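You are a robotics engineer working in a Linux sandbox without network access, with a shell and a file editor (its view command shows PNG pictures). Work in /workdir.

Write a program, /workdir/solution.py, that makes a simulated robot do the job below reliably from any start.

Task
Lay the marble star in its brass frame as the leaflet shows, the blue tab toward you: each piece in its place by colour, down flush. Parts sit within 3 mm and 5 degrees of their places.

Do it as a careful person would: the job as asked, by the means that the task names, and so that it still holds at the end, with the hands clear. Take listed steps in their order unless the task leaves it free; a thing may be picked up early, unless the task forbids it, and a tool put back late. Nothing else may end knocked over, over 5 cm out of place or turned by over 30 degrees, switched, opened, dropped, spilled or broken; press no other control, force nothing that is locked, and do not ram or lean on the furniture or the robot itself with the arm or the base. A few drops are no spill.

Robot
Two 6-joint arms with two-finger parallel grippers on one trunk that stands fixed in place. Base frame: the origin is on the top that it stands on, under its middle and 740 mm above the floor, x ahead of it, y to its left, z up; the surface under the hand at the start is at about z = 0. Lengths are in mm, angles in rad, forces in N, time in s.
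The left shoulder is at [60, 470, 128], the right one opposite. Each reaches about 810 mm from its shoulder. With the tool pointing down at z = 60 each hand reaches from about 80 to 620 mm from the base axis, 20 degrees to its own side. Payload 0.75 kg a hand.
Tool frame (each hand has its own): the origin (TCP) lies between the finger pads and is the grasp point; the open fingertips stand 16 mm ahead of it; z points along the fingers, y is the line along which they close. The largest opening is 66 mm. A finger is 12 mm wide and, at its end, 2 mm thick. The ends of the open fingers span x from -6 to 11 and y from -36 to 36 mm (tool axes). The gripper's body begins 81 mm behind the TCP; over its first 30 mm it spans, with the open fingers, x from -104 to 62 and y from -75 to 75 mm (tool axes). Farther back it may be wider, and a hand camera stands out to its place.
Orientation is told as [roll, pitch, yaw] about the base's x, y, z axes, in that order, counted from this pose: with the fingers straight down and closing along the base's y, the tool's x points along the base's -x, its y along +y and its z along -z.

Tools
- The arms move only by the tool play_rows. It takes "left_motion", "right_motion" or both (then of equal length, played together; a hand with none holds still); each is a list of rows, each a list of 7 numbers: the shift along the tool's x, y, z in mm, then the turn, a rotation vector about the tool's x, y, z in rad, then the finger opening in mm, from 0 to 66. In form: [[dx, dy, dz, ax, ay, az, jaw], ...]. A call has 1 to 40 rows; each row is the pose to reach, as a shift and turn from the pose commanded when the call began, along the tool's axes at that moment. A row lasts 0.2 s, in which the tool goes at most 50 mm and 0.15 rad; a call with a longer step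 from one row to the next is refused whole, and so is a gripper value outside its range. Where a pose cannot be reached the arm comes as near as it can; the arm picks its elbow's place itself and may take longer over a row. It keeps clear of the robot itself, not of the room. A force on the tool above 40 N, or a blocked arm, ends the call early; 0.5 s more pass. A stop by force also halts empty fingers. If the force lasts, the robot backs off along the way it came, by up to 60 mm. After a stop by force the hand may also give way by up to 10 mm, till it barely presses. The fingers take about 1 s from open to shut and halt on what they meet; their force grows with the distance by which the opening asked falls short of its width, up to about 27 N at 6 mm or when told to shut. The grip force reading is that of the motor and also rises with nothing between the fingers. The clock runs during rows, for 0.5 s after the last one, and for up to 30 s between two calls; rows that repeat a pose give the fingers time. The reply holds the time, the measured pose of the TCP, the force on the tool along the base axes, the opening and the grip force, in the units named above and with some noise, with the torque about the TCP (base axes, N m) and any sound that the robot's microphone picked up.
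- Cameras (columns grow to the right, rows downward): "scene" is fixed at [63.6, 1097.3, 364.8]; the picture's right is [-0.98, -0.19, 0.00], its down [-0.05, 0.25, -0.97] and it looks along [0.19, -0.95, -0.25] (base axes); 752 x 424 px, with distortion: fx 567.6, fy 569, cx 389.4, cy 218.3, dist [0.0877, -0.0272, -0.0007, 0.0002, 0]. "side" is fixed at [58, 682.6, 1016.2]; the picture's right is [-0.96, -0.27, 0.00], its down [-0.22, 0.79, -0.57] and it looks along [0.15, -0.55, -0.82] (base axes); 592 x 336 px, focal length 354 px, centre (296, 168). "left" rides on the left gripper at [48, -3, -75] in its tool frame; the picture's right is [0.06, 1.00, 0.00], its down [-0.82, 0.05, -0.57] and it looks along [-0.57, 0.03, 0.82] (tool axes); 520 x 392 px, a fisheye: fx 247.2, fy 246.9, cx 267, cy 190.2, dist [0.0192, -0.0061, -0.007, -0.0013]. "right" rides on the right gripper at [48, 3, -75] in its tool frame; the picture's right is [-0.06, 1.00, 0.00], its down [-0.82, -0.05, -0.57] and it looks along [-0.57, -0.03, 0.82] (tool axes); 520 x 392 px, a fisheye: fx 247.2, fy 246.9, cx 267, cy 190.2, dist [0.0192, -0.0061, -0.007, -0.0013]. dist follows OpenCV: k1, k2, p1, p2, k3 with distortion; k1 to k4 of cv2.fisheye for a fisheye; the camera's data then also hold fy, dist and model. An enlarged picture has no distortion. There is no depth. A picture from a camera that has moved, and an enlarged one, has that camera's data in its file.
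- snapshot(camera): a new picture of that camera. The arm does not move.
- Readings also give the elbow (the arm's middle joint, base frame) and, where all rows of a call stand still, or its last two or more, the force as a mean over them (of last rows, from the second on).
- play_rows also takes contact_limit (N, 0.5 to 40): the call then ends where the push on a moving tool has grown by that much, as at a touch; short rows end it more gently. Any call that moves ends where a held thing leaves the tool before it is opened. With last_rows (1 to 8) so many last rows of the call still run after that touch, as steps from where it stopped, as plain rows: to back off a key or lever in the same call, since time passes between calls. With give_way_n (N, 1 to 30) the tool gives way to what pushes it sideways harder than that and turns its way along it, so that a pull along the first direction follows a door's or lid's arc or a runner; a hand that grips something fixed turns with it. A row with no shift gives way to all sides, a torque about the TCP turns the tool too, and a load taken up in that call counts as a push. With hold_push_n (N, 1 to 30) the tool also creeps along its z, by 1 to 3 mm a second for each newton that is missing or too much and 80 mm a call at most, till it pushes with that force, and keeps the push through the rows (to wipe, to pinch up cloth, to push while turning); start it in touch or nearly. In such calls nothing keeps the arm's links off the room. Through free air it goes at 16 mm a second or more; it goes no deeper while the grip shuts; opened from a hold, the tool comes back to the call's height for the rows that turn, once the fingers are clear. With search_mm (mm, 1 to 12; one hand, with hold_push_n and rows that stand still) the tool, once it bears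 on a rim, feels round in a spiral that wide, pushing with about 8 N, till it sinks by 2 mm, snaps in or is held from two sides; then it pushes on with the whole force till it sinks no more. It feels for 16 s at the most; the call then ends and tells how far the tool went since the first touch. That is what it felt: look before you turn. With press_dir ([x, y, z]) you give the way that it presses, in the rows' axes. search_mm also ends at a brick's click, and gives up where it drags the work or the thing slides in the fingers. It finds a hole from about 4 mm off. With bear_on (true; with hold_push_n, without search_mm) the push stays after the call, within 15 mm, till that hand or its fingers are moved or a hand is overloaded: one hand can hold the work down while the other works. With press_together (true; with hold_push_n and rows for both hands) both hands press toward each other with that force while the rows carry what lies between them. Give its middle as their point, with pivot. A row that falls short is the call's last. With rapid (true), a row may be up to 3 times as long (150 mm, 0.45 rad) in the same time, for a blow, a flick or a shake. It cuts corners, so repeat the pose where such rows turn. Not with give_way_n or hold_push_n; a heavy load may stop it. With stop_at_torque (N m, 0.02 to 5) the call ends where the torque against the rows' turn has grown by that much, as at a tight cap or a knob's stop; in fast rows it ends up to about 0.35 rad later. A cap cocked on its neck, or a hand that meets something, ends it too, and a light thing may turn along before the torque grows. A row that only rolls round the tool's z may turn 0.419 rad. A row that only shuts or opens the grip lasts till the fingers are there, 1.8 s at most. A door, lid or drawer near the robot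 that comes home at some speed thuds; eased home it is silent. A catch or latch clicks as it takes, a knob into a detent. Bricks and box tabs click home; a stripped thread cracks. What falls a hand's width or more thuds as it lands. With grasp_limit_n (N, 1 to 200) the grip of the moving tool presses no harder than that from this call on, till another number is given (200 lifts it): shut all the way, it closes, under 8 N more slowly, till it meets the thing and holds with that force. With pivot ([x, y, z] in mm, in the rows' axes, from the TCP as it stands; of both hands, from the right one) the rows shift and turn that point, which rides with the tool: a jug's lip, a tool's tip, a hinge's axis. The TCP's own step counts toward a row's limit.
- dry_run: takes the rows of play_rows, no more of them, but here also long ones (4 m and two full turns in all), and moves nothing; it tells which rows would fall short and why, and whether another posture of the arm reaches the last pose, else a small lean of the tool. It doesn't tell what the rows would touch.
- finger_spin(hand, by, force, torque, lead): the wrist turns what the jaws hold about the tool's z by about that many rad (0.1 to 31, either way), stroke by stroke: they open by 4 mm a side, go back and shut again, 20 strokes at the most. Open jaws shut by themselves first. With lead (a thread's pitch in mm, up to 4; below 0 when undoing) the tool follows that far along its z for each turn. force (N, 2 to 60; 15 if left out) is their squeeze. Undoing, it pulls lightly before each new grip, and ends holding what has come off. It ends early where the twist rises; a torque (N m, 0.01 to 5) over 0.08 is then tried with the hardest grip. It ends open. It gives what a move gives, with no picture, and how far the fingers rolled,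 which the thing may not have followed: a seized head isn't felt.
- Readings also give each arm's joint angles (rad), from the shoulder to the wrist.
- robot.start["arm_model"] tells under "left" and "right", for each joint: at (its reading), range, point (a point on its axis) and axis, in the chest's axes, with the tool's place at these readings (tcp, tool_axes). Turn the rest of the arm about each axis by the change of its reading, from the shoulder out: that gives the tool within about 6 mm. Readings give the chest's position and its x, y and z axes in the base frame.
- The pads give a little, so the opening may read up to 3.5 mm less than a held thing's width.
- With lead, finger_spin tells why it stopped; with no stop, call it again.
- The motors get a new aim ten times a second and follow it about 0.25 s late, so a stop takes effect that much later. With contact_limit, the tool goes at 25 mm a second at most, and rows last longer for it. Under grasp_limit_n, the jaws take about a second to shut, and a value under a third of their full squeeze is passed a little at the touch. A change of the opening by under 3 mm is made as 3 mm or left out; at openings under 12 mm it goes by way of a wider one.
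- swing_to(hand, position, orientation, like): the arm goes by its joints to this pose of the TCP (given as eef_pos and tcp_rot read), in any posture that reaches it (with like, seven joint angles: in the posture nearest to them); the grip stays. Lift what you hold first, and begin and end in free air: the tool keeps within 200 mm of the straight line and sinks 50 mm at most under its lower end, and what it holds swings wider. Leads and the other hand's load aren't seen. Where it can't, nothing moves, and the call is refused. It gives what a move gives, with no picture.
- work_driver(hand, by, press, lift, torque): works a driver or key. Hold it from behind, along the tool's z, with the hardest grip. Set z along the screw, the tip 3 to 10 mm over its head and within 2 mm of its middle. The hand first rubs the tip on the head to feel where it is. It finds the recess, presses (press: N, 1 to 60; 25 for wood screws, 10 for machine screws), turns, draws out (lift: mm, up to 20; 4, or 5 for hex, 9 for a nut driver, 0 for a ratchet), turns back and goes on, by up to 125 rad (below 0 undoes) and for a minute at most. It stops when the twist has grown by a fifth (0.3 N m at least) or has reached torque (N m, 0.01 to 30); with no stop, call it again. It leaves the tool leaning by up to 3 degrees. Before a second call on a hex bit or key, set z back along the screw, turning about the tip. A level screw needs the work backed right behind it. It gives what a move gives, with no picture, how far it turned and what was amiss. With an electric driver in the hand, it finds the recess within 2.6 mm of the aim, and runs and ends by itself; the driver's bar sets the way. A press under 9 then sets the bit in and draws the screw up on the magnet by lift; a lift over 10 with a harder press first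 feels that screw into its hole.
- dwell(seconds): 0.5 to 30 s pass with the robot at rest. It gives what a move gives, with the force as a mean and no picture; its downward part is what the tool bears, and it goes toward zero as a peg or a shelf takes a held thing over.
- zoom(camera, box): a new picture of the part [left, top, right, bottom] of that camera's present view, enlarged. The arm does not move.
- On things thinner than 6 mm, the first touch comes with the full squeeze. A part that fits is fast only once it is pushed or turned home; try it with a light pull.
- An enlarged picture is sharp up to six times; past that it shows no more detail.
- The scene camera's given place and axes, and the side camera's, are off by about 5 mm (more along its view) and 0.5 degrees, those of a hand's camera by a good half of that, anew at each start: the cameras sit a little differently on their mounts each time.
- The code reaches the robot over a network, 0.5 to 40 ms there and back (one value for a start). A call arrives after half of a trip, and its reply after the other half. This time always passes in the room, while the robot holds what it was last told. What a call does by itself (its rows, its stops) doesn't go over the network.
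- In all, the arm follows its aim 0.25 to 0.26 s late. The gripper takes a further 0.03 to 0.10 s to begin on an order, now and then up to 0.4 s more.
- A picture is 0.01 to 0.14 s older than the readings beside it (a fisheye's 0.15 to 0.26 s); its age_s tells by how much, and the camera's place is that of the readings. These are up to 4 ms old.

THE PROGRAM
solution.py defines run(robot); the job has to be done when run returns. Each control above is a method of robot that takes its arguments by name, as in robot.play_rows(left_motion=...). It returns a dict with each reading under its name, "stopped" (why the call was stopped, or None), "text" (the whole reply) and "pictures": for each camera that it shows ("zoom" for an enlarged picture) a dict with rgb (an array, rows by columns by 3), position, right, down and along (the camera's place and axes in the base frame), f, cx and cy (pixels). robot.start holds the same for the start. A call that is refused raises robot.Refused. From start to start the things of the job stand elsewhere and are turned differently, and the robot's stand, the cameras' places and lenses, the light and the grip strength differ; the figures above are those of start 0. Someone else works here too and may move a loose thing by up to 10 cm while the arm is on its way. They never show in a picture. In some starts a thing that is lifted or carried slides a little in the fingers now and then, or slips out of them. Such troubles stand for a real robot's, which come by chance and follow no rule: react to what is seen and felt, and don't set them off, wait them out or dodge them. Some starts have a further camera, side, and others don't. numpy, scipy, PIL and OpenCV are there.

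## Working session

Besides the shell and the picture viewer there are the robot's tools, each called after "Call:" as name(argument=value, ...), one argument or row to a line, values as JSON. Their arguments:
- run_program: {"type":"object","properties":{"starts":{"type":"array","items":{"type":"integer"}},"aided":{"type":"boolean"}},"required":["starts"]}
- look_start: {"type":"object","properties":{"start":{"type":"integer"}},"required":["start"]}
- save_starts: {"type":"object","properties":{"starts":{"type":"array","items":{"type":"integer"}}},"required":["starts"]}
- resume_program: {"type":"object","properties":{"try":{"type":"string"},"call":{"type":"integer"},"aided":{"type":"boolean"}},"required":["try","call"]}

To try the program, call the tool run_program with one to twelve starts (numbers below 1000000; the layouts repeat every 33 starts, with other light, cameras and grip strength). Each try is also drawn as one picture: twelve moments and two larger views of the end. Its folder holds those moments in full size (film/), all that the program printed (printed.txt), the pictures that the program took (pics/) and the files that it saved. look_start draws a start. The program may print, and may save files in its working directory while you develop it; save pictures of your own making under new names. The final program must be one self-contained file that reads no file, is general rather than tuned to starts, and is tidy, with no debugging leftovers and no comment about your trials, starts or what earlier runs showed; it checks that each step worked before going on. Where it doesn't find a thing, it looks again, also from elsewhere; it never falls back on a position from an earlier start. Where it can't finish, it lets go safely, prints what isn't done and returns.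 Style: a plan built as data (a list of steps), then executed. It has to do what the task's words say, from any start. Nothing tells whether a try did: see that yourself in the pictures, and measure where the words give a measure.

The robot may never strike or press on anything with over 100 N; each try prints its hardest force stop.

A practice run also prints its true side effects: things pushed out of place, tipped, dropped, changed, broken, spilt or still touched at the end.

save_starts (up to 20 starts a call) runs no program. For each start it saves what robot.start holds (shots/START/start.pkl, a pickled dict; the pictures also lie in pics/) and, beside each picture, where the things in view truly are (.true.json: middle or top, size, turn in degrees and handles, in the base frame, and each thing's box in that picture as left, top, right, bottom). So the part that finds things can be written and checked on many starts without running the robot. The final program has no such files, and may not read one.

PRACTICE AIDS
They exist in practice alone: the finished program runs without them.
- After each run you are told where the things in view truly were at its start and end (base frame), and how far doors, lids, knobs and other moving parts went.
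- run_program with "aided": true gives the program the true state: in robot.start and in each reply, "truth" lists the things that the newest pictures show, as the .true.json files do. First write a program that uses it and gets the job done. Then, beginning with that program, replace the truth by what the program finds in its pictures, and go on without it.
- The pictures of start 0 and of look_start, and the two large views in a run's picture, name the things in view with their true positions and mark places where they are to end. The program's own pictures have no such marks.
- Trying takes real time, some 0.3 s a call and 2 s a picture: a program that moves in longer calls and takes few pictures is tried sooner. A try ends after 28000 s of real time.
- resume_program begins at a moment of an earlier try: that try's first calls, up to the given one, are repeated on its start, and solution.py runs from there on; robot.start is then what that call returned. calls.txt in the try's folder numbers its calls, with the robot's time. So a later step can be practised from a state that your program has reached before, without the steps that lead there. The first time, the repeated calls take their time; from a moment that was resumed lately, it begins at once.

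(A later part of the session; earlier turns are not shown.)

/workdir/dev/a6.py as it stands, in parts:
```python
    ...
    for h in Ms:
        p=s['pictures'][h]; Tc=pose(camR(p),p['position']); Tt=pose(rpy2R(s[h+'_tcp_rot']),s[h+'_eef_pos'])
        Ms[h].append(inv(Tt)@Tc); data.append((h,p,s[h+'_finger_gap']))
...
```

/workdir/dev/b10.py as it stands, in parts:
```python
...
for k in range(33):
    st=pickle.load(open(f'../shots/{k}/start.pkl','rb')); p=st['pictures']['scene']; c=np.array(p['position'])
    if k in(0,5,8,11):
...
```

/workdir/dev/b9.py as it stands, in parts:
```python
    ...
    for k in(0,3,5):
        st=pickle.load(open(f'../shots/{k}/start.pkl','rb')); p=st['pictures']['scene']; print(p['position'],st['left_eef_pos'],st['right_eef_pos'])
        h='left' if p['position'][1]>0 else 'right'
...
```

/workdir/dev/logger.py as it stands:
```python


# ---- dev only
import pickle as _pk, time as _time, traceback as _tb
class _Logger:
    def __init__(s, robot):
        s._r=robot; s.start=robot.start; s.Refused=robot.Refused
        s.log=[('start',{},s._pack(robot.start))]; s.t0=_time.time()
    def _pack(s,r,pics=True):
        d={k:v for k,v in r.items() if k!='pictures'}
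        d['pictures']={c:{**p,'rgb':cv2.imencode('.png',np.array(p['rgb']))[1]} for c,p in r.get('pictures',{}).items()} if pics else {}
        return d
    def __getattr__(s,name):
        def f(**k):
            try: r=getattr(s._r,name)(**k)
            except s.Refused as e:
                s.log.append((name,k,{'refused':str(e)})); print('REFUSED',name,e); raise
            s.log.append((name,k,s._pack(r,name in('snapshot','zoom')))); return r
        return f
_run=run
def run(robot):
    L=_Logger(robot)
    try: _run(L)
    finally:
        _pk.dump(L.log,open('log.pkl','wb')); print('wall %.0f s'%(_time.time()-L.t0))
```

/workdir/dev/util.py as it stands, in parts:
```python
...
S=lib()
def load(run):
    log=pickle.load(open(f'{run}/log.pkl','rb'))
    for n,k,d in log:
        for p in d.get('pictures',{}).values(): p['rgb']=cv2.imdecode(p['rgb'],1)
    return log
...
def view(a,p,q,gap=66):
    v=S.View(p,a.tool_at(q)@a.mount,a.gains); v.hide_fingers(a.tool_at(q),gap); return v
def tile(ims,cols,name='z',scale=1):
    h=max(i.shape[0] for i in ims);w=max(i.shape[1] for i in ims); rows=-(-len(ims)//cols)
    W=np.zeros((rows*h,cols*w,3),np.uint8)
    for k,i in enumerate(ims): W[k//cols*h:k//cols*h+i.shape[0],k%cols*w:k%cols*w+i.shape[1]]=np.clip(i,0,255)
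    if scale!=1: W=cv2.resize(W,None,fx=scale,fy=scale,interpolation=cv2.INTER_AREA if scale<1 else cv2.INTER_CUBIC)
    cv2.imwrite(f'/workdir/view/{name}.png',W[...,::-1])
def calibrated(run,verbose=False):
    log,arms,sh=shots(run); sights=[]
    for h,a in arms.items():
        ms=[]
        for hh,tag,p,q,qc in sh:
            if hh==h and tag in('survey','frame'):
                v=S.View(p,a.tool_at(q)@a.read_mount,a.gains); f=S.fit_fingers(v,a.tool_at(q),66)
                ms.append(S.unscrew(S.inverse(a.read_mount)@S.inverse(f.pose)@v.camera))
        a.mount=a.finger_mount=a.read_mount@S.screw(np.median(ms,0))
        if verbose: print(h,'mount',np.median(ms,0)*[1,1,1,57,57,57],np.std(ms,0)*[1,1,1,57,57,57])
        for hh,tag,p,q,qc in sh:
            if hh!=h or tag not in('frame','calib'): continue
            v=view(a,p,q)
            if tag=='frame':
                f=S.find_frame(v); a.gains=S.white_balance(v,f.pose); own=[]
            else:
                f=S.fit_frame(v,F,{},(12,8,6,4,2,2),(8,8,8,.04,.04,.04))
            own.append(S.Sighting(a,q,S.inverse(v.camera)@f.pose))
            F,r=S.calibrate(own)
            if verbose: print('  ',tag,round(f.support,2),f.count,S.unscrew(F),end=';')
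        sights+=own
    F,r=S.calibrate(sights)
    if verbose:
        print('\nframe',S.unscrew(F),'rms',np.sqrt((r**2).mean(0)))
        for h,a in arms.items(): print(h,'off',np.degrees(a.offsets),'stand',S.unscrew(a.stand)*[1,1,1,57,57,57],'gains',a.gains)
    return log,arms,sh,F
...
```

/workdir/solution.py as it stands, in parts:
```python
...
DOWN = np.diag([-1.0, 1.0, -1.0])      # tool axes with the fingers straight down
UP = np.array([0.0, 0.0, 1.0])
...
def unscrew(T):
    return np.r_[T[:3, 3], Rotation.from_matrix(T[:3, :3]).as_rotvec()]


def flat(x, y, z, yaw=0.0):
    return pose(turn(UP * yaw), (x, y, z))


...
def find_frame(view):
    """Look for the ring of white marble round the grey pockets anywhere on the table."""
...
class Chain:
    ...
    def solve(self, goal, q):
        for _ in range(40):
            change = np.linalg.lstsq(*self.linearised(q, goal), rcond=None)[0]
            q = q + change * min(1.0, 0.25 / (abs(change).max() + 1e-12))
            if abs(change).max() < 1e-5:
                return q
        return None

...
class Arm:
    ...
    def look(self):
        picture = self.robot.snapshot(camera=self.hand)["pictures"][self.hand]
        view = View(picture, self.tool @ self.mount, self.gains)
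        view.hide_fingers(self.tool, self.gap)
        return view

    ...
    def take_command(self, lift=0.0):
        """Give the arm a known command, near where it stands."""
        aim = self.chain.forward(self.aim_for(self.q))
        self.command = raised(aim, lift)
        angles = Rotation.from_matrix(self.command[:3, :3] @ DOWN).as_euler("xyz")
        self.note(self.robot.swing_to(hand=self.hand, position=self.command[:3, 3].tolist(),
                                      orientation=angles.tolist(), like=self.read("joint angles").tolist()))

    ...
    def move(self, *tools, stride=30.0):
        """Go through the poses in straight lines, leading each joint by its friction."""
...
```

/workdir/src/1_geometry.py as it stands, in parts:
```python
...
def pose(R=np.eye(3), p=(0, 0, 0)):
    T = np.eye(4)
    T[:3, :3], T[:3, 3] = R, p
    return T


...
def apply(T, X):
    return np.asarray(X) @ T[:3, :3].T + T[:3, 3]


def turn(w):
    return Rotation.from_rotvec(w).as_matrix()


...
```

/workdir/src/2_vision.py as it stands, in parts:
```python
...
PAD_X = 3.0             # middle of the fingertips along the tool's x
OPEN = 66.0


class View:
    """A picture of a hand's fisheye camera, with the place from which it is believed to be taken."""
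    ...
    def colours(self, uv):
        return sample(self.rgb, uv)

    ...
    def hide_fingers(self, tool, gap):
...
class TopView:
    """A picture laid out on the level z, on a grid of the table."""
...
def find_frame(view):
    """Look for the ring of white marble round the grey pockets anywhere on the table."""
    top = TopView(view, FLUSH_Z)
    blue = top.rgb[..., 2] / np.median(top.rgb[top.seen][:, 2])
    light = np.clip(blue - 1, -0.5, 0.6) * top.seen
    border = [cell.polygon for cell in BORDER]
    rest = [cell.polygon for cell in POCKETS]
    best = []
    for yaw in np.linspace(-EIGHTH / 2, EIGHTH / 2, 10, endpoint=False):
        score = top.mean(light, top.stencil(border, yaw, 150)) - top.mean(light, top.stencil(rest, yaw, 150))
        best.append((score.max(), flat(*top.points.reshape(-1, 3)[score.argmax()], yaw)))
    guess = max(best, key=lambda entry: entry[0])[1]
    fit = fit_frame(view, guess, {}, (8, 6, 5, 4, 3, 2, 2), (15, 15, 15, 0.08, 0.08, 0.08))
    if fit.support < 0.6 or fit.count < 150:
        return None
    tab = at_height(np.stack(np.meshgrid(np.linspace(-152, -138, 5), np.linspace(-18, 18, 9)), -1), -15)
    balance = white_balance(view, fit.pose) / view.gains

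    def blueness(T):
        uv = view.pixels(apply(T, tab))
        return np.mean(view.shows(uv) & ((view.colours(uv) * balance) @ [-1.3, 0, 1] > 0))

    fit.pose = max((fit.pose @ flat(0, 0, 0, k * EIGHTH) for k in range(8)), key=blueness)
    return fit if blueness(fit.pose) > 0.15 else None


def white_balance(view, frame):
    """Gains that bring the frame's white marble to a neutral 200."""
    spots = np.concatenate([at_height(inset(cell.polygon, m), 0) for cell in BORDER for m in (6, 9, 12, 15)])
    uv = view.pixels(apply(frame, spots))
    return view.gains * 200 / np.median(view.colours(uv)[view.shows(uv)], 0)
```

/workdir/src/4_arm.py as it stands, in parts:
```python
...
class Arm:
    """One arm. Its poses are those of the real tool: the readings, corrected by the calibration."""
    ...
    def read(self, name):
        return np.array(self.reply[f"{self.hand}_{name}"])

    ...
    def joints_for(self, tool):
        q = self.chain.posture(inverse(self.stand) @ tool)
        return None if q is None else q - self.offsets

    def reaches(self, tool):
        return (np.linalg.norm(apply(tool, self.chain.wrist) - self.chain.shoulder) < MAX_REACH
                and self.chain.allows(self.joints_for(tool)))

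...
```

View /workdir/view/z.png

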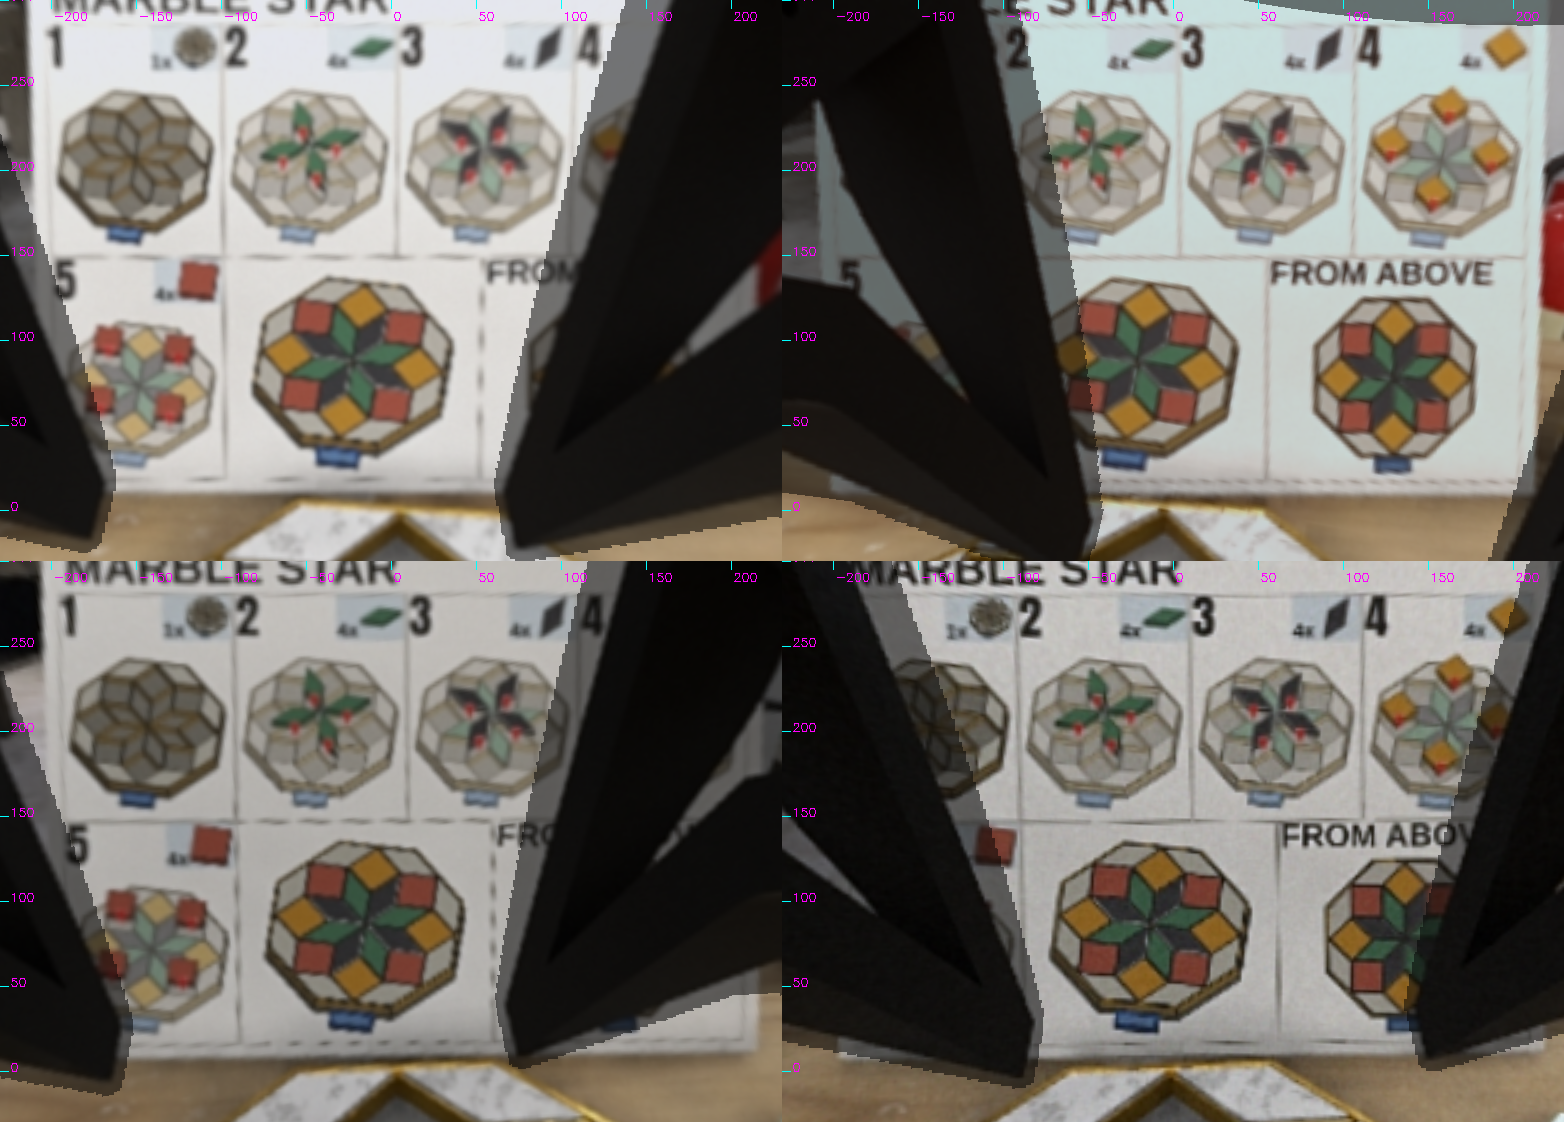

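```bash
cd /workdir/dev && python3 - <<'E'
from util import *
for h in('left','right'):
    P=np.array([[*(st:=pickle.load(open(f'../shots/{k}/start.pkl','rb')))[h+'_eef_pos'],*st[h+'_tcp_rot']] for k in range(33)])
    print(h,P.min(0),P.max(0)); print(P[np.argsort(abs(P[:,1]))[:4]])
st=pickle.load(open(f'../shots/0/start.pkl','rb'))
def tp(x,y,z,yaw=0,pitch=0): return S.pose(S.turn(S.UP*yaw)@S.turn([0,pitch,0])@S.DOWN,(x,y,z))
class R: start=st
a=S.Arm(R,'left'); cov=0
for c in((510,400,280,0,0),(400,340,280,0,.35),(190,240,280,0,.35),(330,60,230,0,.35),(330,170,250,-.5,-.85),(300,120,250,-.3,-.8)):
    T=tp(*c); print(c,a.reaches(T),a.joints_for(T),np.linalg.norm(S.apply(T,a.chain.wrist)-a.chain.shoulder))
    v=S.View(st['pictures']['left'],T@a.mount,np.ones(3)); v.hide_fingers(T,66); t=S.TopView(v,18)
    if c[4]>=0: cov=cov+(cv2.erode((t.seen&(t.steepness>.62)).astype(np.uint8),np.ones((41,41))))
im=np.repeat((cov*70)[...,None],3,2).astype(np.uint8)
import json
for k in range(33):
    for t in json.load(open(f'../shots/{k}/pics/000_side.true.json'))['things']:
        x,y,_=t['centre']; cv2.circle(im,(int((abs(y)+720)/2),int((x+60)/2)),2,(255,0,0),-1)
tile([im[:,300:]],1,scale=1.6)
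E
```

```text
left [287.5  -10.6  201.9   -0.     0.01  -0.01] [397.   471.   288.5    0.04   0.02   0.  ]
[[288.     2.4  213.3    0.02   0.01  -0.01]
 [288.1    3.   213.5    0.02   0.01  -0.01]
 [287.6    4.3  213.6    0.01   0.01  -0.01]
 [287.9   -4.8  213.5    0.02   0.01  -0.01]]
right [ 273.9  -474.7   215.8    -0.01    0.01   -0.01] [ 417.6  -188.3   342.8     0.      0.02    0.01]
[[ 298.9  -188.3   270.     -0.01    0.01    0.01]
 [ 299.4  -188.3   282.5    -0.01    0.01    0.  ]
 [ 286.8  -206.6   309.6    -0.01    0.01    0.  ]
 [ 284.9  -209.7   282.1    -0.01    0.01    0.  ]]
(510, 400, 280, 0, 0) True [0.15 0.4  0.83 0.   1.91 0.15] 575.3231625924352
(400, 340, 280, 0, 0.35) True [0.31 0.26 1.09 0.12 2.12 0.35] 546.797896580887
(190, 240, 280, 0, 0.35) True [ 0.86 -0.18  1.64  0.28  1.91  0.92] 455.55114370966953
(330, 60, 230, 0, 0.35) False None 605.3833503620252
(330, 170, 250, -0.5, -0.85) True [ 1.03 -0.29  2.03 -0.61  0.72  0.85] 368.1250153697609
(300, 120, 250, -0.3, -0.8) True [ 1.25 -0.1   1.82 -0.75  1.03  1.21] 416.45915821053546
```

View /workdir/view/z.png

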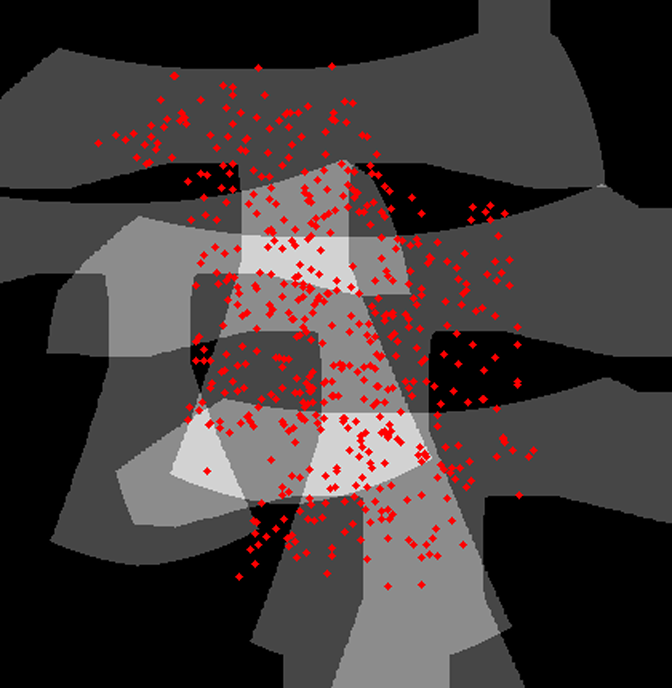

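```bash
cd /workdir/dev && cat > cov.py <<'E'
from util import *
import json
st=pickle.load(open(f'../shots/0/start.pkl','rb'))
def tp(x,y,z,yaw=0,pitch=0): return S.pose(S.turn(S.UP*yaw)@S.turn([0,pitch,0])@S.DOWN,(x,y,z))
class R: start=st
a=S.Arm(R,'left'); cov=0
for c in((520,440,290,0,-.1),(520,270,300,0,-.3),(460,360,280,0,.15),(390,380,280,0,.35),(290,300,280,0,.35),(190,260,280,0,.35),(170,130,260,0,.2),(300,80,220,0,.35)):
    T=tp(*c); print(c,a.reaches(T),np.linalg.norm(S.apply(T,a.chain.wrist)-a.chain.shoulder).round())
    v=S.View(st['pictures']['left'],T@a.mount,np.ones(3)); v.hide_fingers(T,66); t=S.TopView(v,18)
    cov=cov+(cv2.erode((t.seen&(t.steepness>.62)).astype(np.uint8),np.ones((35,35))))
n=[]
for k in range(33):
    for t in json.load(open(f'../shots/{k}/pics/000_side.true.json'))['things']:
        x,y,_=t['centre']; n.append(cov[int((x+60)/2),int((abs(y)+720)/2)])
print(np.bincount(n))
E
python3 cov.py; cat > collect.py <<'E'
def run(robot):
    arms=[Arm(robot,h) for h in('left','right')]; meta=[]
    def tp(x,y,z,yaw=0,pitch=0): return pose(turn(UP*yaw)@turn([0,pitch,0])@DOWN,(x,y,z))
    def shot(a,tag):
        v=a.look(); meta.append((a.hand,tag,len(robot.log)-1,a.q.copy(),a.chain.solve(a.command,a.q))); return v
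    for a,s in zip(arms,(1,-1)):
        a.take_command(); a.move(tp(320,470*s,280),stride=45)
    for a,s in zip(arms,(1,-1)):
        for x,y,z,yaw,pit in((520,440,290,0,-.1),(520,270,300,0,-.3),(460,360,280,0,.15),(390,380,280,0,.35),(290,300,280,0,.35),(190,260,280,0,.35),(170,130,260,0,.2)):
            a.move(tp(x,y*s,z,yaw*s,pit),stride=45); shot(a,'survey')
        a.move(tp(300,80*s,220,0,0.35)); v=shot(a,'frame'); a.gains=v.gains
        m=TopView(v,0); v=View(v.picture,v.camera,np.array([190,155,110])/np.median(m.rgb[m.seen],0)); v.hide_fingers(a.tool,66); f=find_frame(v)
        print(a.hand,f and (round(f.support,2),f.count,unscrew(f.pose).round(2)))
        c=f.pose[:3,3] if f else [320,0,0]
        a.move(tp(c[0]+20,c[1]+70*s,230,-.3*s,-0.9)); shot(a,'leaflet')
        for dx,dy,z,yaw,pit in((0,40,130,-1.9,0),(-60,0,90,-0.5,0),(0,70,80,0.9,0),(30,90,100,-1.2,0)):
            T=tp(c[0]+dx,c[1]+dy*s,z,yaw*s,pit)
            while not a.reaches(T): T=flat(-5,10*s,0)@T
            a.move(T); shot(a,'calib')
        a.move(tp(300,200*s,200),tp(320,470*s,280),stride=45)
    import pickle; pickle.dump(meta,open('meta.pkl','wb'))
E
cd .. && cat src/*.py dev/collect.py dev/logger.py > solution.py
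```

```text
(520, 440, 290, 0, -0.1) True 570.0
(520, 270, 300, 0, -0.3) True 576.0
(460, 360, 280, 0, 0.15) True 565.0
(390, 380, 280, 0, 0.35) True 531.0
(290, 300, 280, 0, 0.35) True 483.0
(190, 260, 280, 0, 0.35) True 446.0
(170, 130, 260, 0, 0.2) True 495.0
(300, 80, 220, 0, 0.35) True 570.0
[  0  58  86 191 135  49   9]
```

Call:
run_program(
  starts=[5,6,10,14,18,20,21,31],
  aided=true,
)

```text
start 5: the program ran to its end; ended at 82 s after 58 calls; force stops 0; side effects: none; picture: runs/010_start5/film.png
truly, at the start (base frame, mm): green marble diamond middle [113.0, 189.0, 9.0], turned 151.0 degrees; black marble diamond middle [287.0, -249.0, 9.0], turned 88.0 degrees; green marble diamond middle [339.0, 391.0, 9.0], turned -149.0 degrees; black marble diamond middle [461.0, -188.0, 9.0], turned -66.0 degrees; green marble diamond middle [448.0, 203.0, 9.0], turned 12.0 degrees; black marble diamond middle [434.0, -295.0, 9.0], turned 46.0 degrees; green marble diamond middle [156.0, -345.0, 9.0], turned -102.0 degrees; black marble diamond middle [250.0, 232.0, 9.0], turned 60.0 degrees; yellow marble square middle [204.0, 357.0, 9.0], turned -29.0 degrees; red marble square middle [126.0, -74.0, 9.0], turned 33.0 degrees; yellow marble square middle [586.0, -282.0, 9.0], turned 80.0 degrees; red marble square middle [591.0, 273.0, 9.0], turned -12.0 degrees; yellow marble square middle [510.0, -412.0, 9.0], turned 163.0 degrees; red marble square middle [541.0, 468.0, 9.0], turned -146.0 degrees; yellow marble square middle [479.0, 369.0, 9.0], turned 24.0 degrees; red marble square middle [350.0, -405.0, 9.0], turned 83.0 degrees
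truly, at the end (base frame, mm): green marble diamond middle [113.0, 189.0, 9.0], turned 151.0 degrees; black marble diamond middle [287.0, -249.0, 9.0], turned 88.0 degrees; green marble diamond middle [339.0, 391.0, 9.0], turned -149.0 degrees; black marble diamond middle [461.0, -188.0, 9.0], turned -66.0 degrees; green marble diamond middle [448.0, 203.0, 9.0], turned 12.0 degrees; black marble diamond middle [434.0, -295.0, 9.0], turned 46.0 degrees; green marble diamond middle [156.0, -345.0, 9.0], turned -102.0 degrees; black marble diamond middle [250.0, 232.0, 9.0], turned 60.0 degrees; yellow marble square middle [204.0, 357.0, 9.0], turned -29.0 degrees; red marble square middle [126.0, -74.0, 9.0], turned 33.0 degrees; yellow marble square middle [586.0, -282.0, 9.0], turned 80.0 degrees; red marble square middle [591.0, 273.0, 9.0], turned -12.0 degrees; yellow marble square middle [510.0, -412.0, 9.0], turned 163.0 degrees; red marble square middle [541.0, 468.0, 9.0], turned -146.0 degrees; yellow marble square middle [479.0, 369.0, 9.0], turned 24.0 degrees; red marble square middle [350.0, -405.0, 9.0], turned 83.0 degrees
left (np.float64(0.98), 347, array([ 3.4755e+02, -5.3000e-01,  3.0550e+01, -5.0000e-02, -3.0000e-02,
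       -5.0000e-02]))
right (np.float64(0.97), 344, array([ 3.4303e+02,  2.0410e+01,  2.9240e+01, -2.0000e-02, -2.0000e-02,
        6.0000e-02]))
wall 83 s

start 6: the program ran to its end; ended at 83 s after 58 calls; force stops 0; side effects: none; picture: runs/010_start6/film.png
truly, at the start (base frame, mm): green marble diamond middle [320.0, 456.0, 9.0], turned -158.0 degrees; black marble diamond middle [215.0, -150.0, 9.0], turned -134.0 degrees; green marble diamond middle [438.0, 482.0, 9.0], turned 111.0 degrees; black marble diamond middle [284.0, -365.0, 9.0], turned -125.0 degrees; green marble diamond middle [423.0, 351.0, 9.0], turned -100.0 degrees; black marble diamond middle [534.0, -244.0, 9.0], turned 49.0 degrees; green marble diamond middle [360.0, -129.0, 9.0], turned -127.0 degrees; black marble diamond middle [517.0, 466.0, 9.0], turned 95.0 degrees; yellow marble square middle [235.0, 268.0, 9.0], turned 4.0 degrees; red marble square middle [469.0, -142.0, 9.0], turned -6.0 degrees; yellow marble square middle [430.0, -249.0, 9.0], turned 167.0 degrees; red marble square middle [577.0, 365.0, 9.0], turned -21.0 degrees; yellow marble square middle [34.0, -98.0, 9.0], turned -23.0 degrees; red marble square middle [331.0, 349.0, 9.0], turned 70.0 degrees; yellow marble square middle [133.0, 286.0, 9.0], turned 9.0 degrees; red marble square middle [386.0, -355.0, 9.0], turned -65.0 degrees
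truly, at the end (base frame, mm): green marble diamond middle [320.0, 456.0, 9.0], turned -158.0 degrees; black marble diamond middle [215.0, -150.0, 9.0], turned -134.0 degrees; green marble diamond middle [438.0, 482.0, 9.0], turned 111.0 degrees; black marble diamond middle [284.0, -365.0, 9.0], turned -125.0 degrees; green marble diamond middle [423.0, 351.0, 9.0], turned -100.0 degrees; black marble diamond middle [534.0, -244.0, 9.0], turned 49.0 degrees; green marble diamond middle [360.0, -129.0, 9.0], turned -127.0 degrees; black marble diamond middle [517.0, 466.0, 9.0], turned 95.0 degrees; yellow marble square middle [235.0, 268.0, 9.0], turned 4.0 degrees; red marble square middle [469.0, -142.0, 9.0], turned -6.0 degrees; yellow marble square middle [430.0, -249.0, 9.0], turned 167.0 degrees; red marble square middle [577.0, 365.0, 9.0], turned -21.0 degrees; yellow marble square middle [34.0, -98.0, 9.0], turned -23.0 degrees; red marble square middle [331.0, 349.0, 9.0], turned 70.0 degrees; yellow marble square middle [133.0, 286.0, 9.0], turned 9.0 degrees; red marble square middle [386.0, -355.0, 9.0], turned -65.0 degrees
left (np.float64(0.99), 365, array([ 3.4208e+02,  5.6880e+01,  2.8820e+01, -4.0000e-02, -1.0000e-02,
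       -5.0000e-02]))
right (np.float64(0.97), 334, array([ 3.4023e+02,  6.8220e+01,  1.9080e+01, -1.0000e-02, -1.0000e-02,
        5.0000e-02]))
wall 77 s

start 10: the program ran to its end; ended at 82 s after 58 calls; force stops 0; side effects: none; picture: runs/010_start10/film.png
truly, at the start (base frame, mm): green marble diamond middle [115.0, 187.0, 9.0], turned -101.0 degrees; black marble diamond middle [376.0, -135.0, 9.0], turned -57.0 degrees; green marble diamond middle [670.0, 406.0, 9.0], turned 93.0 degrees; black marble diamond middle [152.0, -197.0, 9.0], turned -137.0 degrees; green marble diamond middle [565.0, 388.0, 9.0], turned 172.0 degrees; black marble diamond middle [606.0, -199.0, 9.0], turned -3.0 degrees; green marble diamond middle [360.0, -250.0, 9.0], turned 82.0 degrees; black marble diamond middle [260.0, 417.0, 9.0], turned 148.0 degrees; yellow marble square middle [299.0, 266.0, 9.0], turned -79.0 degrees; red marble square middle [119.0, 2.0, 9.0], turned -152.0 degrees; yellow marble square middle [460.0, -355.0, 9.0], turned 53.0 degrees; red marble square middle [291.0, 501.0, 9.0], turned 83.0 degrees; yellow marble square middle [468.0, -180.0, 9.0], turned 74.0 degrees; red marble square middle [471.0, 367.0, 9.0], turned -125.0 degrees; yellow marble square middle [132.0, 350.0, 9.0], turned -74.0 degrees; red marble square middle [278.0, -363.0, 9.0], turned -70.0 degrees
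truly, at the end (base frame, mm): green marble diamond middle [115.0, 187.0, 9.0], turned -101.0 degrees; black marble diamond middle [376.0, -135.0, 9.0], turned -57.0 degrees; green marble diamond middle [670.0, 406.0, 9.0], turned 93.0 degrees; black marble diamond middle [152.0, -197.0, 9.0], turned -137.0 degrees; green marble diamond middle [565.0, 388.0, 9.0], turned 172.0 degrees; black marble diamond middle [606.0, -199.0, 9.0], turned -3.0 degrees; green marble diamond middle [360.0, -250.0, 9.0], turned 82.0 degrees; black marble diamond middle [260.0, 417.0, 9.0], turned 148.0 degrees; yellow marble square middle [299.0, 266.0, 9.0], turned -79.0 degrees; red marble square middle [119.0, 2.0, 9.0], turned -152.0 degrees; yellow marble square middle [460.0, -355.0, 9.0], turned 53.0 degrees; red marble square middle [291.0, 501.0, 9.0], turned 83.0 degrees; yellow marble square middle [468.0, -180.0, 9.0], turned 74.0 degrees; red marble square middle [471.0, 367.0, 9.0], turned -125.0 degrees; yellow marble square middle [132.0, 350.0, 9.0], turned -74.0 degrees; red marble square middle [278.0, -363.0, 9.0], turned -70.0 degrees
left (np.float64(0.99), 384, array([ 3.383e+02,  6.503e+01,  3.403e+01, -3.000e-02,  1.000e-02,
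       -1.000e-02]))
right (np.float64(0.94), 274, array([ 3.6147e+02,  6.5630e+01,  2.7620e+01, -3.0000e-02, -6.0000e-02,
       -6.0000e-02]))
wall 78 s

start 14: the program ran to its end; ended at 83 s after 58 calls; force stops 0; side effects: none; picture: runs/010_start14/film.png
truly, at the start (base frame, mm): green marble diamond middle [196.0, 338.0, 9.0], turned -46.0 degrees; black marble diamond middle [644.0, -198.0, 9.0], turned -28.0 degrees; green marble diamond middle [247.0, 248.0, 9.0], turned -177.0 degrees; black marble diamond middle [452.0, -129.0, 9.0], turned 45.0 degrees; green marble diamond middle [385.0, 357.0, 9.0], turned 74.0 degrees; black marble diamond middle [332.0, -363.0, 9.0], turned -15.0 degrees; green marble diamond middle [107.0, -46.0, 9.0], turned 87.0 degrees; black marble diamond middle [416.0, 526.0, 9.0], turned 67.0 degrees; yellow marble square middle [672.0, 364.0, 9.0], turned -38.0 degrees; red marble square middle [294.0, -153.0, 9.0], turned -50.0 degrees; yellow marble square middle [478.0, -240.0, 9.0], turned -47.0 degrees; red marble square middle [583.0, 371.0, 9.0], turned -90.0 degrees; yellow marble square middle [454.0, -381.0, 9.0], turned -94.0 degrees; red marble square middle [68.0, 321.0, 9.0], turned 115.0 degrees; yellow marble square middle [280.0, 507.0, 9.0], turned 13.0 degrees; red marble square middle [185.0, -309.0, 9.0], turned 35.0 degrees
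truly, at the end (base frame, mm): green marble diamond middle [196.0, 338.0, 9.0], turned -46.0 degrees; black marble diamond middle [644.0, -198.0, 9.0], turned -28.0 degrees; green marble diamond middle [247.0, 248.0, 9.0], turned -177.0 degrees; black marble diamond middle [452.0, -129.0, 9.0], turned 45.0 degrees; green marble diamond middle [385.0, 357.0, 9.0], turned 74.0 degrees; black marble diamond middle [332.0, -363.0, 9.0], turned -15.0 degrees; green marble diamond middle [107.0, -46.0, 9.0], turned 87.0 degrees; black marble diamond middle [416.0, 526.0, 9.0], turned 67.0 degrees; yellow marble square middle [672.0, 364.0, 9.0], turned -38.0 degrees; red marble square middle [294.0, -153.0, 9.0], turned -50.0 degrees; yellow marble square middle [478.0, -240.0, 9.0], turned -47.0 degrees; red marble square middle [583.0, 371.0, 9.0], turned -90.0 degrees; yellow marble square middle [454.0, -381.0, 9.0], turned -94.0 degrees; red marble square middle [68.0, 321.0, 9.0], turned 115.0 degrees; yellow marble square middle [280.0, 507.0, 9.0], turned 13.0 degrees; red marble square middle [185.0, -309.0, 9.0], turned 35.0 degrees
left (np.float64(0.99), 405, array([ 3.5291e+02,  8.3880e+01,  2.2330e+01,  5.0000e-02,  0.0000e+00,
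       -5.0000e-02]))
right (np.float64(0.99), 308, array([ 3.4611e+02,  7.7430e+01,  3.9050e+01,  2.0000e-02, -2.0000e-02,
        3.0000e-02]))
wall 82 s

start 18: the program ran to its end; ended at 82 s after 58 calls; force stops 0; side effects: none; picture: runs/010_start18/film.png
truly, at the start (base frame, mm): green marble diamond middle [277.0, 269.0, 9.0], turned -97.0 degrees; black marble diamond middle [608.0, -244.0, 9.0], turned -130.0 degrees; green marble diamond middle [73.0, 264.0, 9.0], turned 170.0 degrees; black marble diamond middle [111.0, -256.0, 9.0], turned -121.0 degrees; green marble diamond middle [503.0, 546.0, 9.0], turned -3.0 degrees; black marble diamond middle [480.0, -357.0, 9.0], turned 148.0 degrees; green marble diamond middle [321.0, -177.0, 9.0], turned 97.0 degrees; black marble diamond middle [370.0, 526.0, 9.0], turned 25.0 degrees; yellow marble square middle [295.0, 390.0, 9.0], turned 111.0 degrees; red marble square middle [331.0, -370.0, 9.0], turned -147.0 degrees; yellow marble square middle [475.0, -246.0, 9.0], turned -167.0 degrees; red marble square middle [588.0, 357.0, 9.0], turned 7.0 degrees; yellow marble square middle [442.0, -132.0, 9.0], turned 14.0 degrees; red marble square middle [446.0, 346.0, 9.0], turned -5.0 degrees; yellow marble square middle [207.0, 510.0, 9.0], turned 70.0 degrees; red marble square middle [124.0, -150.0, 9.0], turned -118.0 degrees
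truly, at the end (base frame, mm): green marble diamond middle [277.0, 269.0, 9.0], turned -97.0 degrees; black marble diamond middle [608.0, -244.0, 9.0], turned -130.0 degrees; green marble diamond middle [73.0, 264.0, 9.0], turned 170.0 degrees; black marble diamond middle [111.0, -256.0, 9.0], turned -121.0 degrees; green marble diamond middle [503.0, 546.0, 9.0], turned -3.0 degrees; black marble diamond middle [480.0, -357.0, 9.0], turned 148.0 degrees; green marble diamond middle [321.0, -177.0, 9.0], turned 97.0 degrees; black marble diamond middle [370.0, 526.0, 9.0], turned 25.0 degrees; yellow marble square middle [295.0, 390.0, 9.0], turned 111.0 degrees; red marble square middle [331.0, -370.0, 9.0], turned -147.0 degrees; yellow marble square middle [475.0, -246.0, 9.0], turned -167.0 degrees; red marble square middle [588.0, 357.0, 9.0], turned 7.0 degrees; yellow marble square middle [442.0, -132.0, 9.0], turned 14.0 degrees; red marble square middle [446.0, 346.0, 9.0], turned -5.0 degrees; yellow marble square middle [207.0, 510.0, 9.0], turned 70.0 degrees; red marble square middle [124.0, -150.0, 9.0], turned -118.0 degrees
left (np.float64(1.0), 399, array([ 3.5168e+02,  7.0950e+01,  3.0350e+01,  2.0000e-02, -2.0000e-02,
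       -5.0000e-02]))
right (np.float64(0.97), 318, array([ 3.4975e+02,  6.5290e+01,  3.3440e+01,  0.0000e+00,  2.0000e-02,
       -7.0000e-02]))
wall 79 s

start 20: the program ran to its end; ended at 84 s after 58 calls; force stops 0; side effects: none; picture: runs/010_start20/film.png
truly, at the start (base frame, mm): green marble diamond middle [285.0, 252.0, 9.0], turned -10.0 degrees; black marble diamond middle [300.0, -201.0, 9.0], turned -102.0 degrees; green marble diamond middle [442.0, 464.0, 9.0], turned 30.0 degrees; black marble diamond middle [159.0, -352.0, 9.0], turned 170.0 degrees; green marble diamond middle [200.0, 368.0, 9.0], turned -146.0 degrees; black marble diamond middle [590.0, -196.0, 9.0], turned -180.0 degrees; green marble diamond middle [121.0, -60.0, 9.0], turned 127.0 degrees; black marble diamond middle [214.0, 468.0, 9.0], turned 5.0 degrees; yellow marble square middle [531.0, 442.0, 9.0], turned -88.0 degrees; red marble square middle [174.0, -218.0, 9.0], turned -103.0 degrees; yellow marble square middle [485.0, -330.0, 9.0], turned -68.0 degrees; red marble square middle [505.0, 340.0, 9.0], turned -5.0 degrees; yellow marble square middle [467.0, -193.0, 9.0], turned 11.0 degrees; red marble square middle [396.0, 309.0, 9.0], turned 165.0 degrees; yellow marble square middle [90.0, 298.0, 9.0], turned 143.0 degrees; red marble square middle [114.0, 37.0, 9.0], turned 104.0 degrees
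truly, at the end (base frame, mm): green marble diamond middle [285.0, 252.0, 9.0], turned -10.0 degrees; black marble diamond middle [300.0, -201.0, 9.0], turned -102.0 degrees; green marble diamond middle [442.0, 464.0, 9.0], turned 30.0 degrees; black marble diamond middle [159.0, -352.0, 9.0], turned 170.0 degrees; green marble diamond middle [200.0, 368.0, 9.0], turned -146.0 degrees; black marble diamond middle [590.0, -196.0, 9.0], turned -180.0 degrees; green marble diamond middle [121.0, -60.0, 9.0], turned 127.0 degrees; black marble diamond middle [214.0, 468.0, 9.0], turned 5.0 degrees; yellow marble square middle [531.0, 442.0, 9.0], turned -88.0 degrees; red marble square middle [174.0, -218.0, 9.0], turned -103.0 degrees; yellow marble square middle [485.0, -330.0, 9.0], turned -68.0 degrees; red marble square middle [505.0, 340.0, 9.0], turned -5.0 degrees; yellow marble square middle [467.0, -193.0, 9.0], turned 11.0 degrees; red marble square middle [396.0, 309.0, 9.0], turned 165.0 degrees; yellow marble square middle [90.0, 298.0, 9.0], turned 143.0 degrees; red marble square middle [114.0, 37.0, 9.0], turned 104.0 degrees
left (np.float64(1.0), 423, array([ 3.3879e+02,  7.8630e+01,  2.8850e+01,  2.0000e-02,  4.0000e-02,
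       -1.0000e-02]))
right (np.float64(0.97), 324, array([ 3.5193e+02,  6.0040e+01,  2.8520e+01, -2.0000e-02,  0.0000e+00,
       -4.0000e-02]))
wall 81 s

start 21: the program ran to its end; ended at 79 s after 58 calls; force stops 0; side effects: none; picture: runs/010_start21/film.png
truly, at the start (base frame, mm): green marble diamond middle [89.0, 88.0, 9.0], turned -77.0 degrees; black marble diamond middle [605.0, -310.0, 9.0], turned 95.0 degrees; green marble diamond middle [520.0, 431.0, 9.0], turned 112.0 degrees; black marble diamond middle [273.0, -320.0, 9.0], turned -128.0 degrees; green marble diamond middle [397.0, 342.0, 9.0], turned 87.0 degrees; black marble diamond middle [300.0, -406.0, 9.0], turned -7.0 degrees; green marble diamond middle [462.0, -256.0, 9.0], turned -164.0 degrees; black marble diamond middle [537.0, 255.0, 9.0], turned 67.0 degrees; yellow marble square middle [181.0, 327.0, 9.0], turned -38.0 degrees; red marble square middle [204.0, -486.0, 9.0], turned -40.0 degrees; yellow marble square middle [498.0, -333.0, 9.0], turned -84.0 degrees; red marble square middle [399.0, 232.0, 9.0], turned 127.0 degrees; yellow marble square middle [439.0, -485.0, 9.0], turned 118.0 degrees; red marble square middle [284.0, 167.0, 9.0], turned -2.0 degrees; yellow marble square middle [302.0, 267.0, 9.0], turned -145.0 degrees; red marble square middle [147.0, -232.0, 9.0], turned 174.0 degrees
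truly, at the end (base frame, mm): green marble diamond middle [89.0, 88.0, 9.0], turned -77.0 degrees; black marble diamond middle [605.0, -310.0, 9.0], turned 95.0 degrees; green marble diamond middle [520.0, 431.0, 9.0], turned 112.0 degrees; black marble diamond middle [273.0, -320.0, 9.0], turned -128.0 degrees; green marble diamond middle [397.0, 342.0, 9.0], turned 87.0 degrees; black marble diamond middle [300.0, -406.0, 9.0], turned -7.0 degrees; green marble diamond middle [462.0, -256.0, 9.0], turned -164.0 degrees; black marble diamond middle [537.0, 255.0, 9.0], turned 67.0 degrees; yellow marble square middle [181.0, 327.0, 9.0], turned -38.0 degrees; red marble square middle [204.0, -486.0, 9.0], turned -40.0 degrees; yellow marble square middle [498.0, -333.0, 9.0], turned -84.0 degrees; red marble square middle [399.0, 232.0, 9.0], turned 127.0 degrees; yellow marble square middle [439.0, -485.0, 9.0], turned 118.0 degrees; red marble square middle [284.0, 167.0, 9.0], turned -2.0 degrees; yellow marble square middle [302.0, 267.0, 9.0], turned -145.0 degrees; red marble square middle [147.0, -232.0, 9.0], turned 174.0 degrees
left (np.float64(0.98), 377, array([ 3.3994e+02, -2.5020e+01,  2.8170e+01, -0.0000e+00,  5.0000e-02,
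       -4.0000e-02]))
right (np.float64(0.99), 382, array([ 3.5048e+02, -3.0890e+01,  3.1050e+01, -1.0000e-02, -1.0000e-02,
       -4.0000e-02]))
wall 77 s

start 31: the program ran to its end; ended at 83 s after 58 calls; force stops 0; side effects: none; picture: runs/010_start31/film.png
truly, at the start (base frame, mm): green marble diamond middle [223.0, 274.0, 9.0], turned -86.0 degrees; black marble diamond middle [258.0, -134.0, 9.0], turned -76.0 degrees; green marble diamond middle [509.0, 402.0, 9.0], turned 152.0 degrees; black marble diamond middle [339.0, -244.0, 9.0], turned 19.0 degrees; green marble diamond middle [429.0, 269.0, 9.0], turned -82.0 degrees; black marble diamond middle [334.0, -318.0, 9.0], turned -12.0 degrees; green marble diamond middle [610.0, -212.0, 9.0], turned -34.0 degrees; black marble diamond middle [416.0, 387.0, 9.0], turned -73.0 degrees; yellow marble square middle [348.0, 259.0, 9.0], turned 28.0 degrees; red marble square middle [137.0, -51.0, 9.0], turned -147.0 degrees; yellow marble square middle [459.0, -191.0, 9.0], turned 174.0 degrees; red marble square middle [510.0, 500.0, 9.0], turned 40.0 degrees; yellow marble square middle [560.0, -323.0, 9.0], turned -160.0 degrees; red marble square middle [614.0, 391.0, 9.0], turned -143.0 degrees; yellow marble square middle [266.0, 438.0, 9.0], turned -163.0 degrees; red marble square middle [160.0, -206.0, 9.0], turned 57.0 degrees
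truly, at the end (base frame, mm): green marble diamond middle [223.0, 274.0, 9.0], turned -86.0 degrees; black marble diamond middle [258.0, -134.0, 9.0], turned -76.0 degrees; green marble diamond middle [509.0, 402.0, 9.0], turned 152.0 degrees; black marble diamond middle [339.0, -244.0, 9.0], turned 19.0 degrees; green marble diamond middle [429.0, 269.0, 9.0], turned -82.0 degrees; black marble diamond middle [334.0, -318.0, 9.0], turned -12.0 degrees; green marble diamond middle [610.0, -212.0, 9.0], turned -34.0 degrees; black marble diamond middle [416.0, 387.0, 9.0], turned -73.0 degrees; yellow marble square middle [348.0, 259.0, 9.0], turned 28.0 degrees; red marble square middle [137.0, -51.0, 9.0], turned -147.0 degrees; yellow marble square middle [459.0, -191.0, 9.0], turned 174.0 degrees; red marble square middle [510.0, 500.0, 9.0], turned 40.0 degrees; yellow marble square middle [560.0, -323.0, 9.0], turned -160.0 degrees; red marble square middle [614.0, 391.0, 9.0], turned -143.0 degrees; yellow marble square middle [266.0, 438.0, 9.0], turned -163.0 degrees; red marble square middle [160.0, -206.0, 9.0], turned 57.0 degrees
left (np.float64(1.0), 397, array([ 3.437e+02,  6.010e+01,  2.912e+01, -2.000e-02,  0.000e+00,
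       -3.000e-02]))
right (np.float64(0.97), 347, array([3.3567e+02, 6.5090e+01, 2.6760e+01, 1.0000e-02, 5.0000e-02,
       3.0000e-02]))
wall 77 s
```

```bash
cd /workdir && python3 - <<'E'
s=open('src/2_vision.py').read()
i=s.index('def white_balance')
s=s[:i]+'''def white_balance(views):
    """Gains that bring the bare table in these views to its usual colour."""
    tops = [TopView(view, 0, (100, -520), (600, 520)) for view in views]
    return views[0].gains * WOOD / np.median(np.concatenate([top.rgb[top.seen] for top in tops]), 0)


'''
s=s.replace('''    balance = white_balance(view, fit.pose) / view.gains
''','').replace("((view.colours(uv) * balance) @ [-1.3, 0, 1] > 0)","(view.colours(uv) @ [-1.3, 0, 1] > 0)")
s=s.replace("OPEN = 66.0\n","OPEN = 66.0\nWOOD = np.array([190.0, 155.0, 110.0])      # the table's colour once the white is balanced\n")
open('src/2_vision.py','w').write(s)
s=open('dev/util.py').read()
s=s.replace("f=S.find_frame(v); a.gains=S.white_balance(v,f.pose); own=[]","f=S.find_frame(v); own=[]")
s=s.replace("        if verbose: print(h,'mount'","        a.gains=S.white_balance([view(a,p,q) for hh,tag,p,q,qc in sh if hh==h and tag=='survey'])\n        if verbose: print(h,'mount'")
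open('dev/util.py','w').write(s)
E
cd dev && rm -f c1.pkl c2.pkl fits2.pkl && cat > b12.py <<'E'
from util import *
ims=[]
for k in (5,6,10,14,18,20,21,31):
    log,arms,sh,F=calibrated(f'../runs/010_start{k}'); pickle.dump((log[0][2]['truth'],arms,sh,F),open(f'd{k}.pkl','wb')) if not [setattr(a,'robot',None) or setattr(a,'reply',None) for a in arms.values()] is None else 0
    print(k,S.unscrew(F),[a.gains for a in arms.values()])
    ims+=[(p['rgb']*arms[h].gains)[:300,60:460] for h,t,p,q,qc in sh if t=='leaflet']
tile(ims,4)
E
python3 b12.py
```

```text
5 [344.41  23.67  30.     0.     0.     0.01] [array([1.3 , 1.33, 1.29]), array([1.38, 1.48, 1.49])]
6 [343.28  73.61  30.     0.     0.     0.01] [array([1.15, 1.15, 1.16]), array([0.95, 0.96, 0.99])]
10 [341.61  71.5   30.     0.     0.    -0.  ] [array([1.  , 0.99, 1.  ]), array([0.92, 0.93, 0.98])]
14 [350.72  66.08  30.     0.     0.    -0.01] [array([1.37, 1.31, 1.3 ]), array([1.4 , 1.42, 1.47])]
18 [347.08  66.75  30.     0.     0.    -0.01] [array([1.05, 1.06, 1.05]), array([0.95, 0.96, 0.97])]
20 [351.34  71.    30.     0.     0.    -0.  ] [array([1.17, 1.16, 1.14]), array([1.12, 1.1 , 1.1 ])]
21 [349.55 -32.64  30.     0.     0.    -0.01] [array([1.07, 1.07, 1.1 ]), array([0.88, 0.89, 0.91])]
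31 [346.92  71.77  30.     0.     0.     0.01] [array([0.97, 1.05, 1.11]), array([0.89, 0.91, 0.93])]
```

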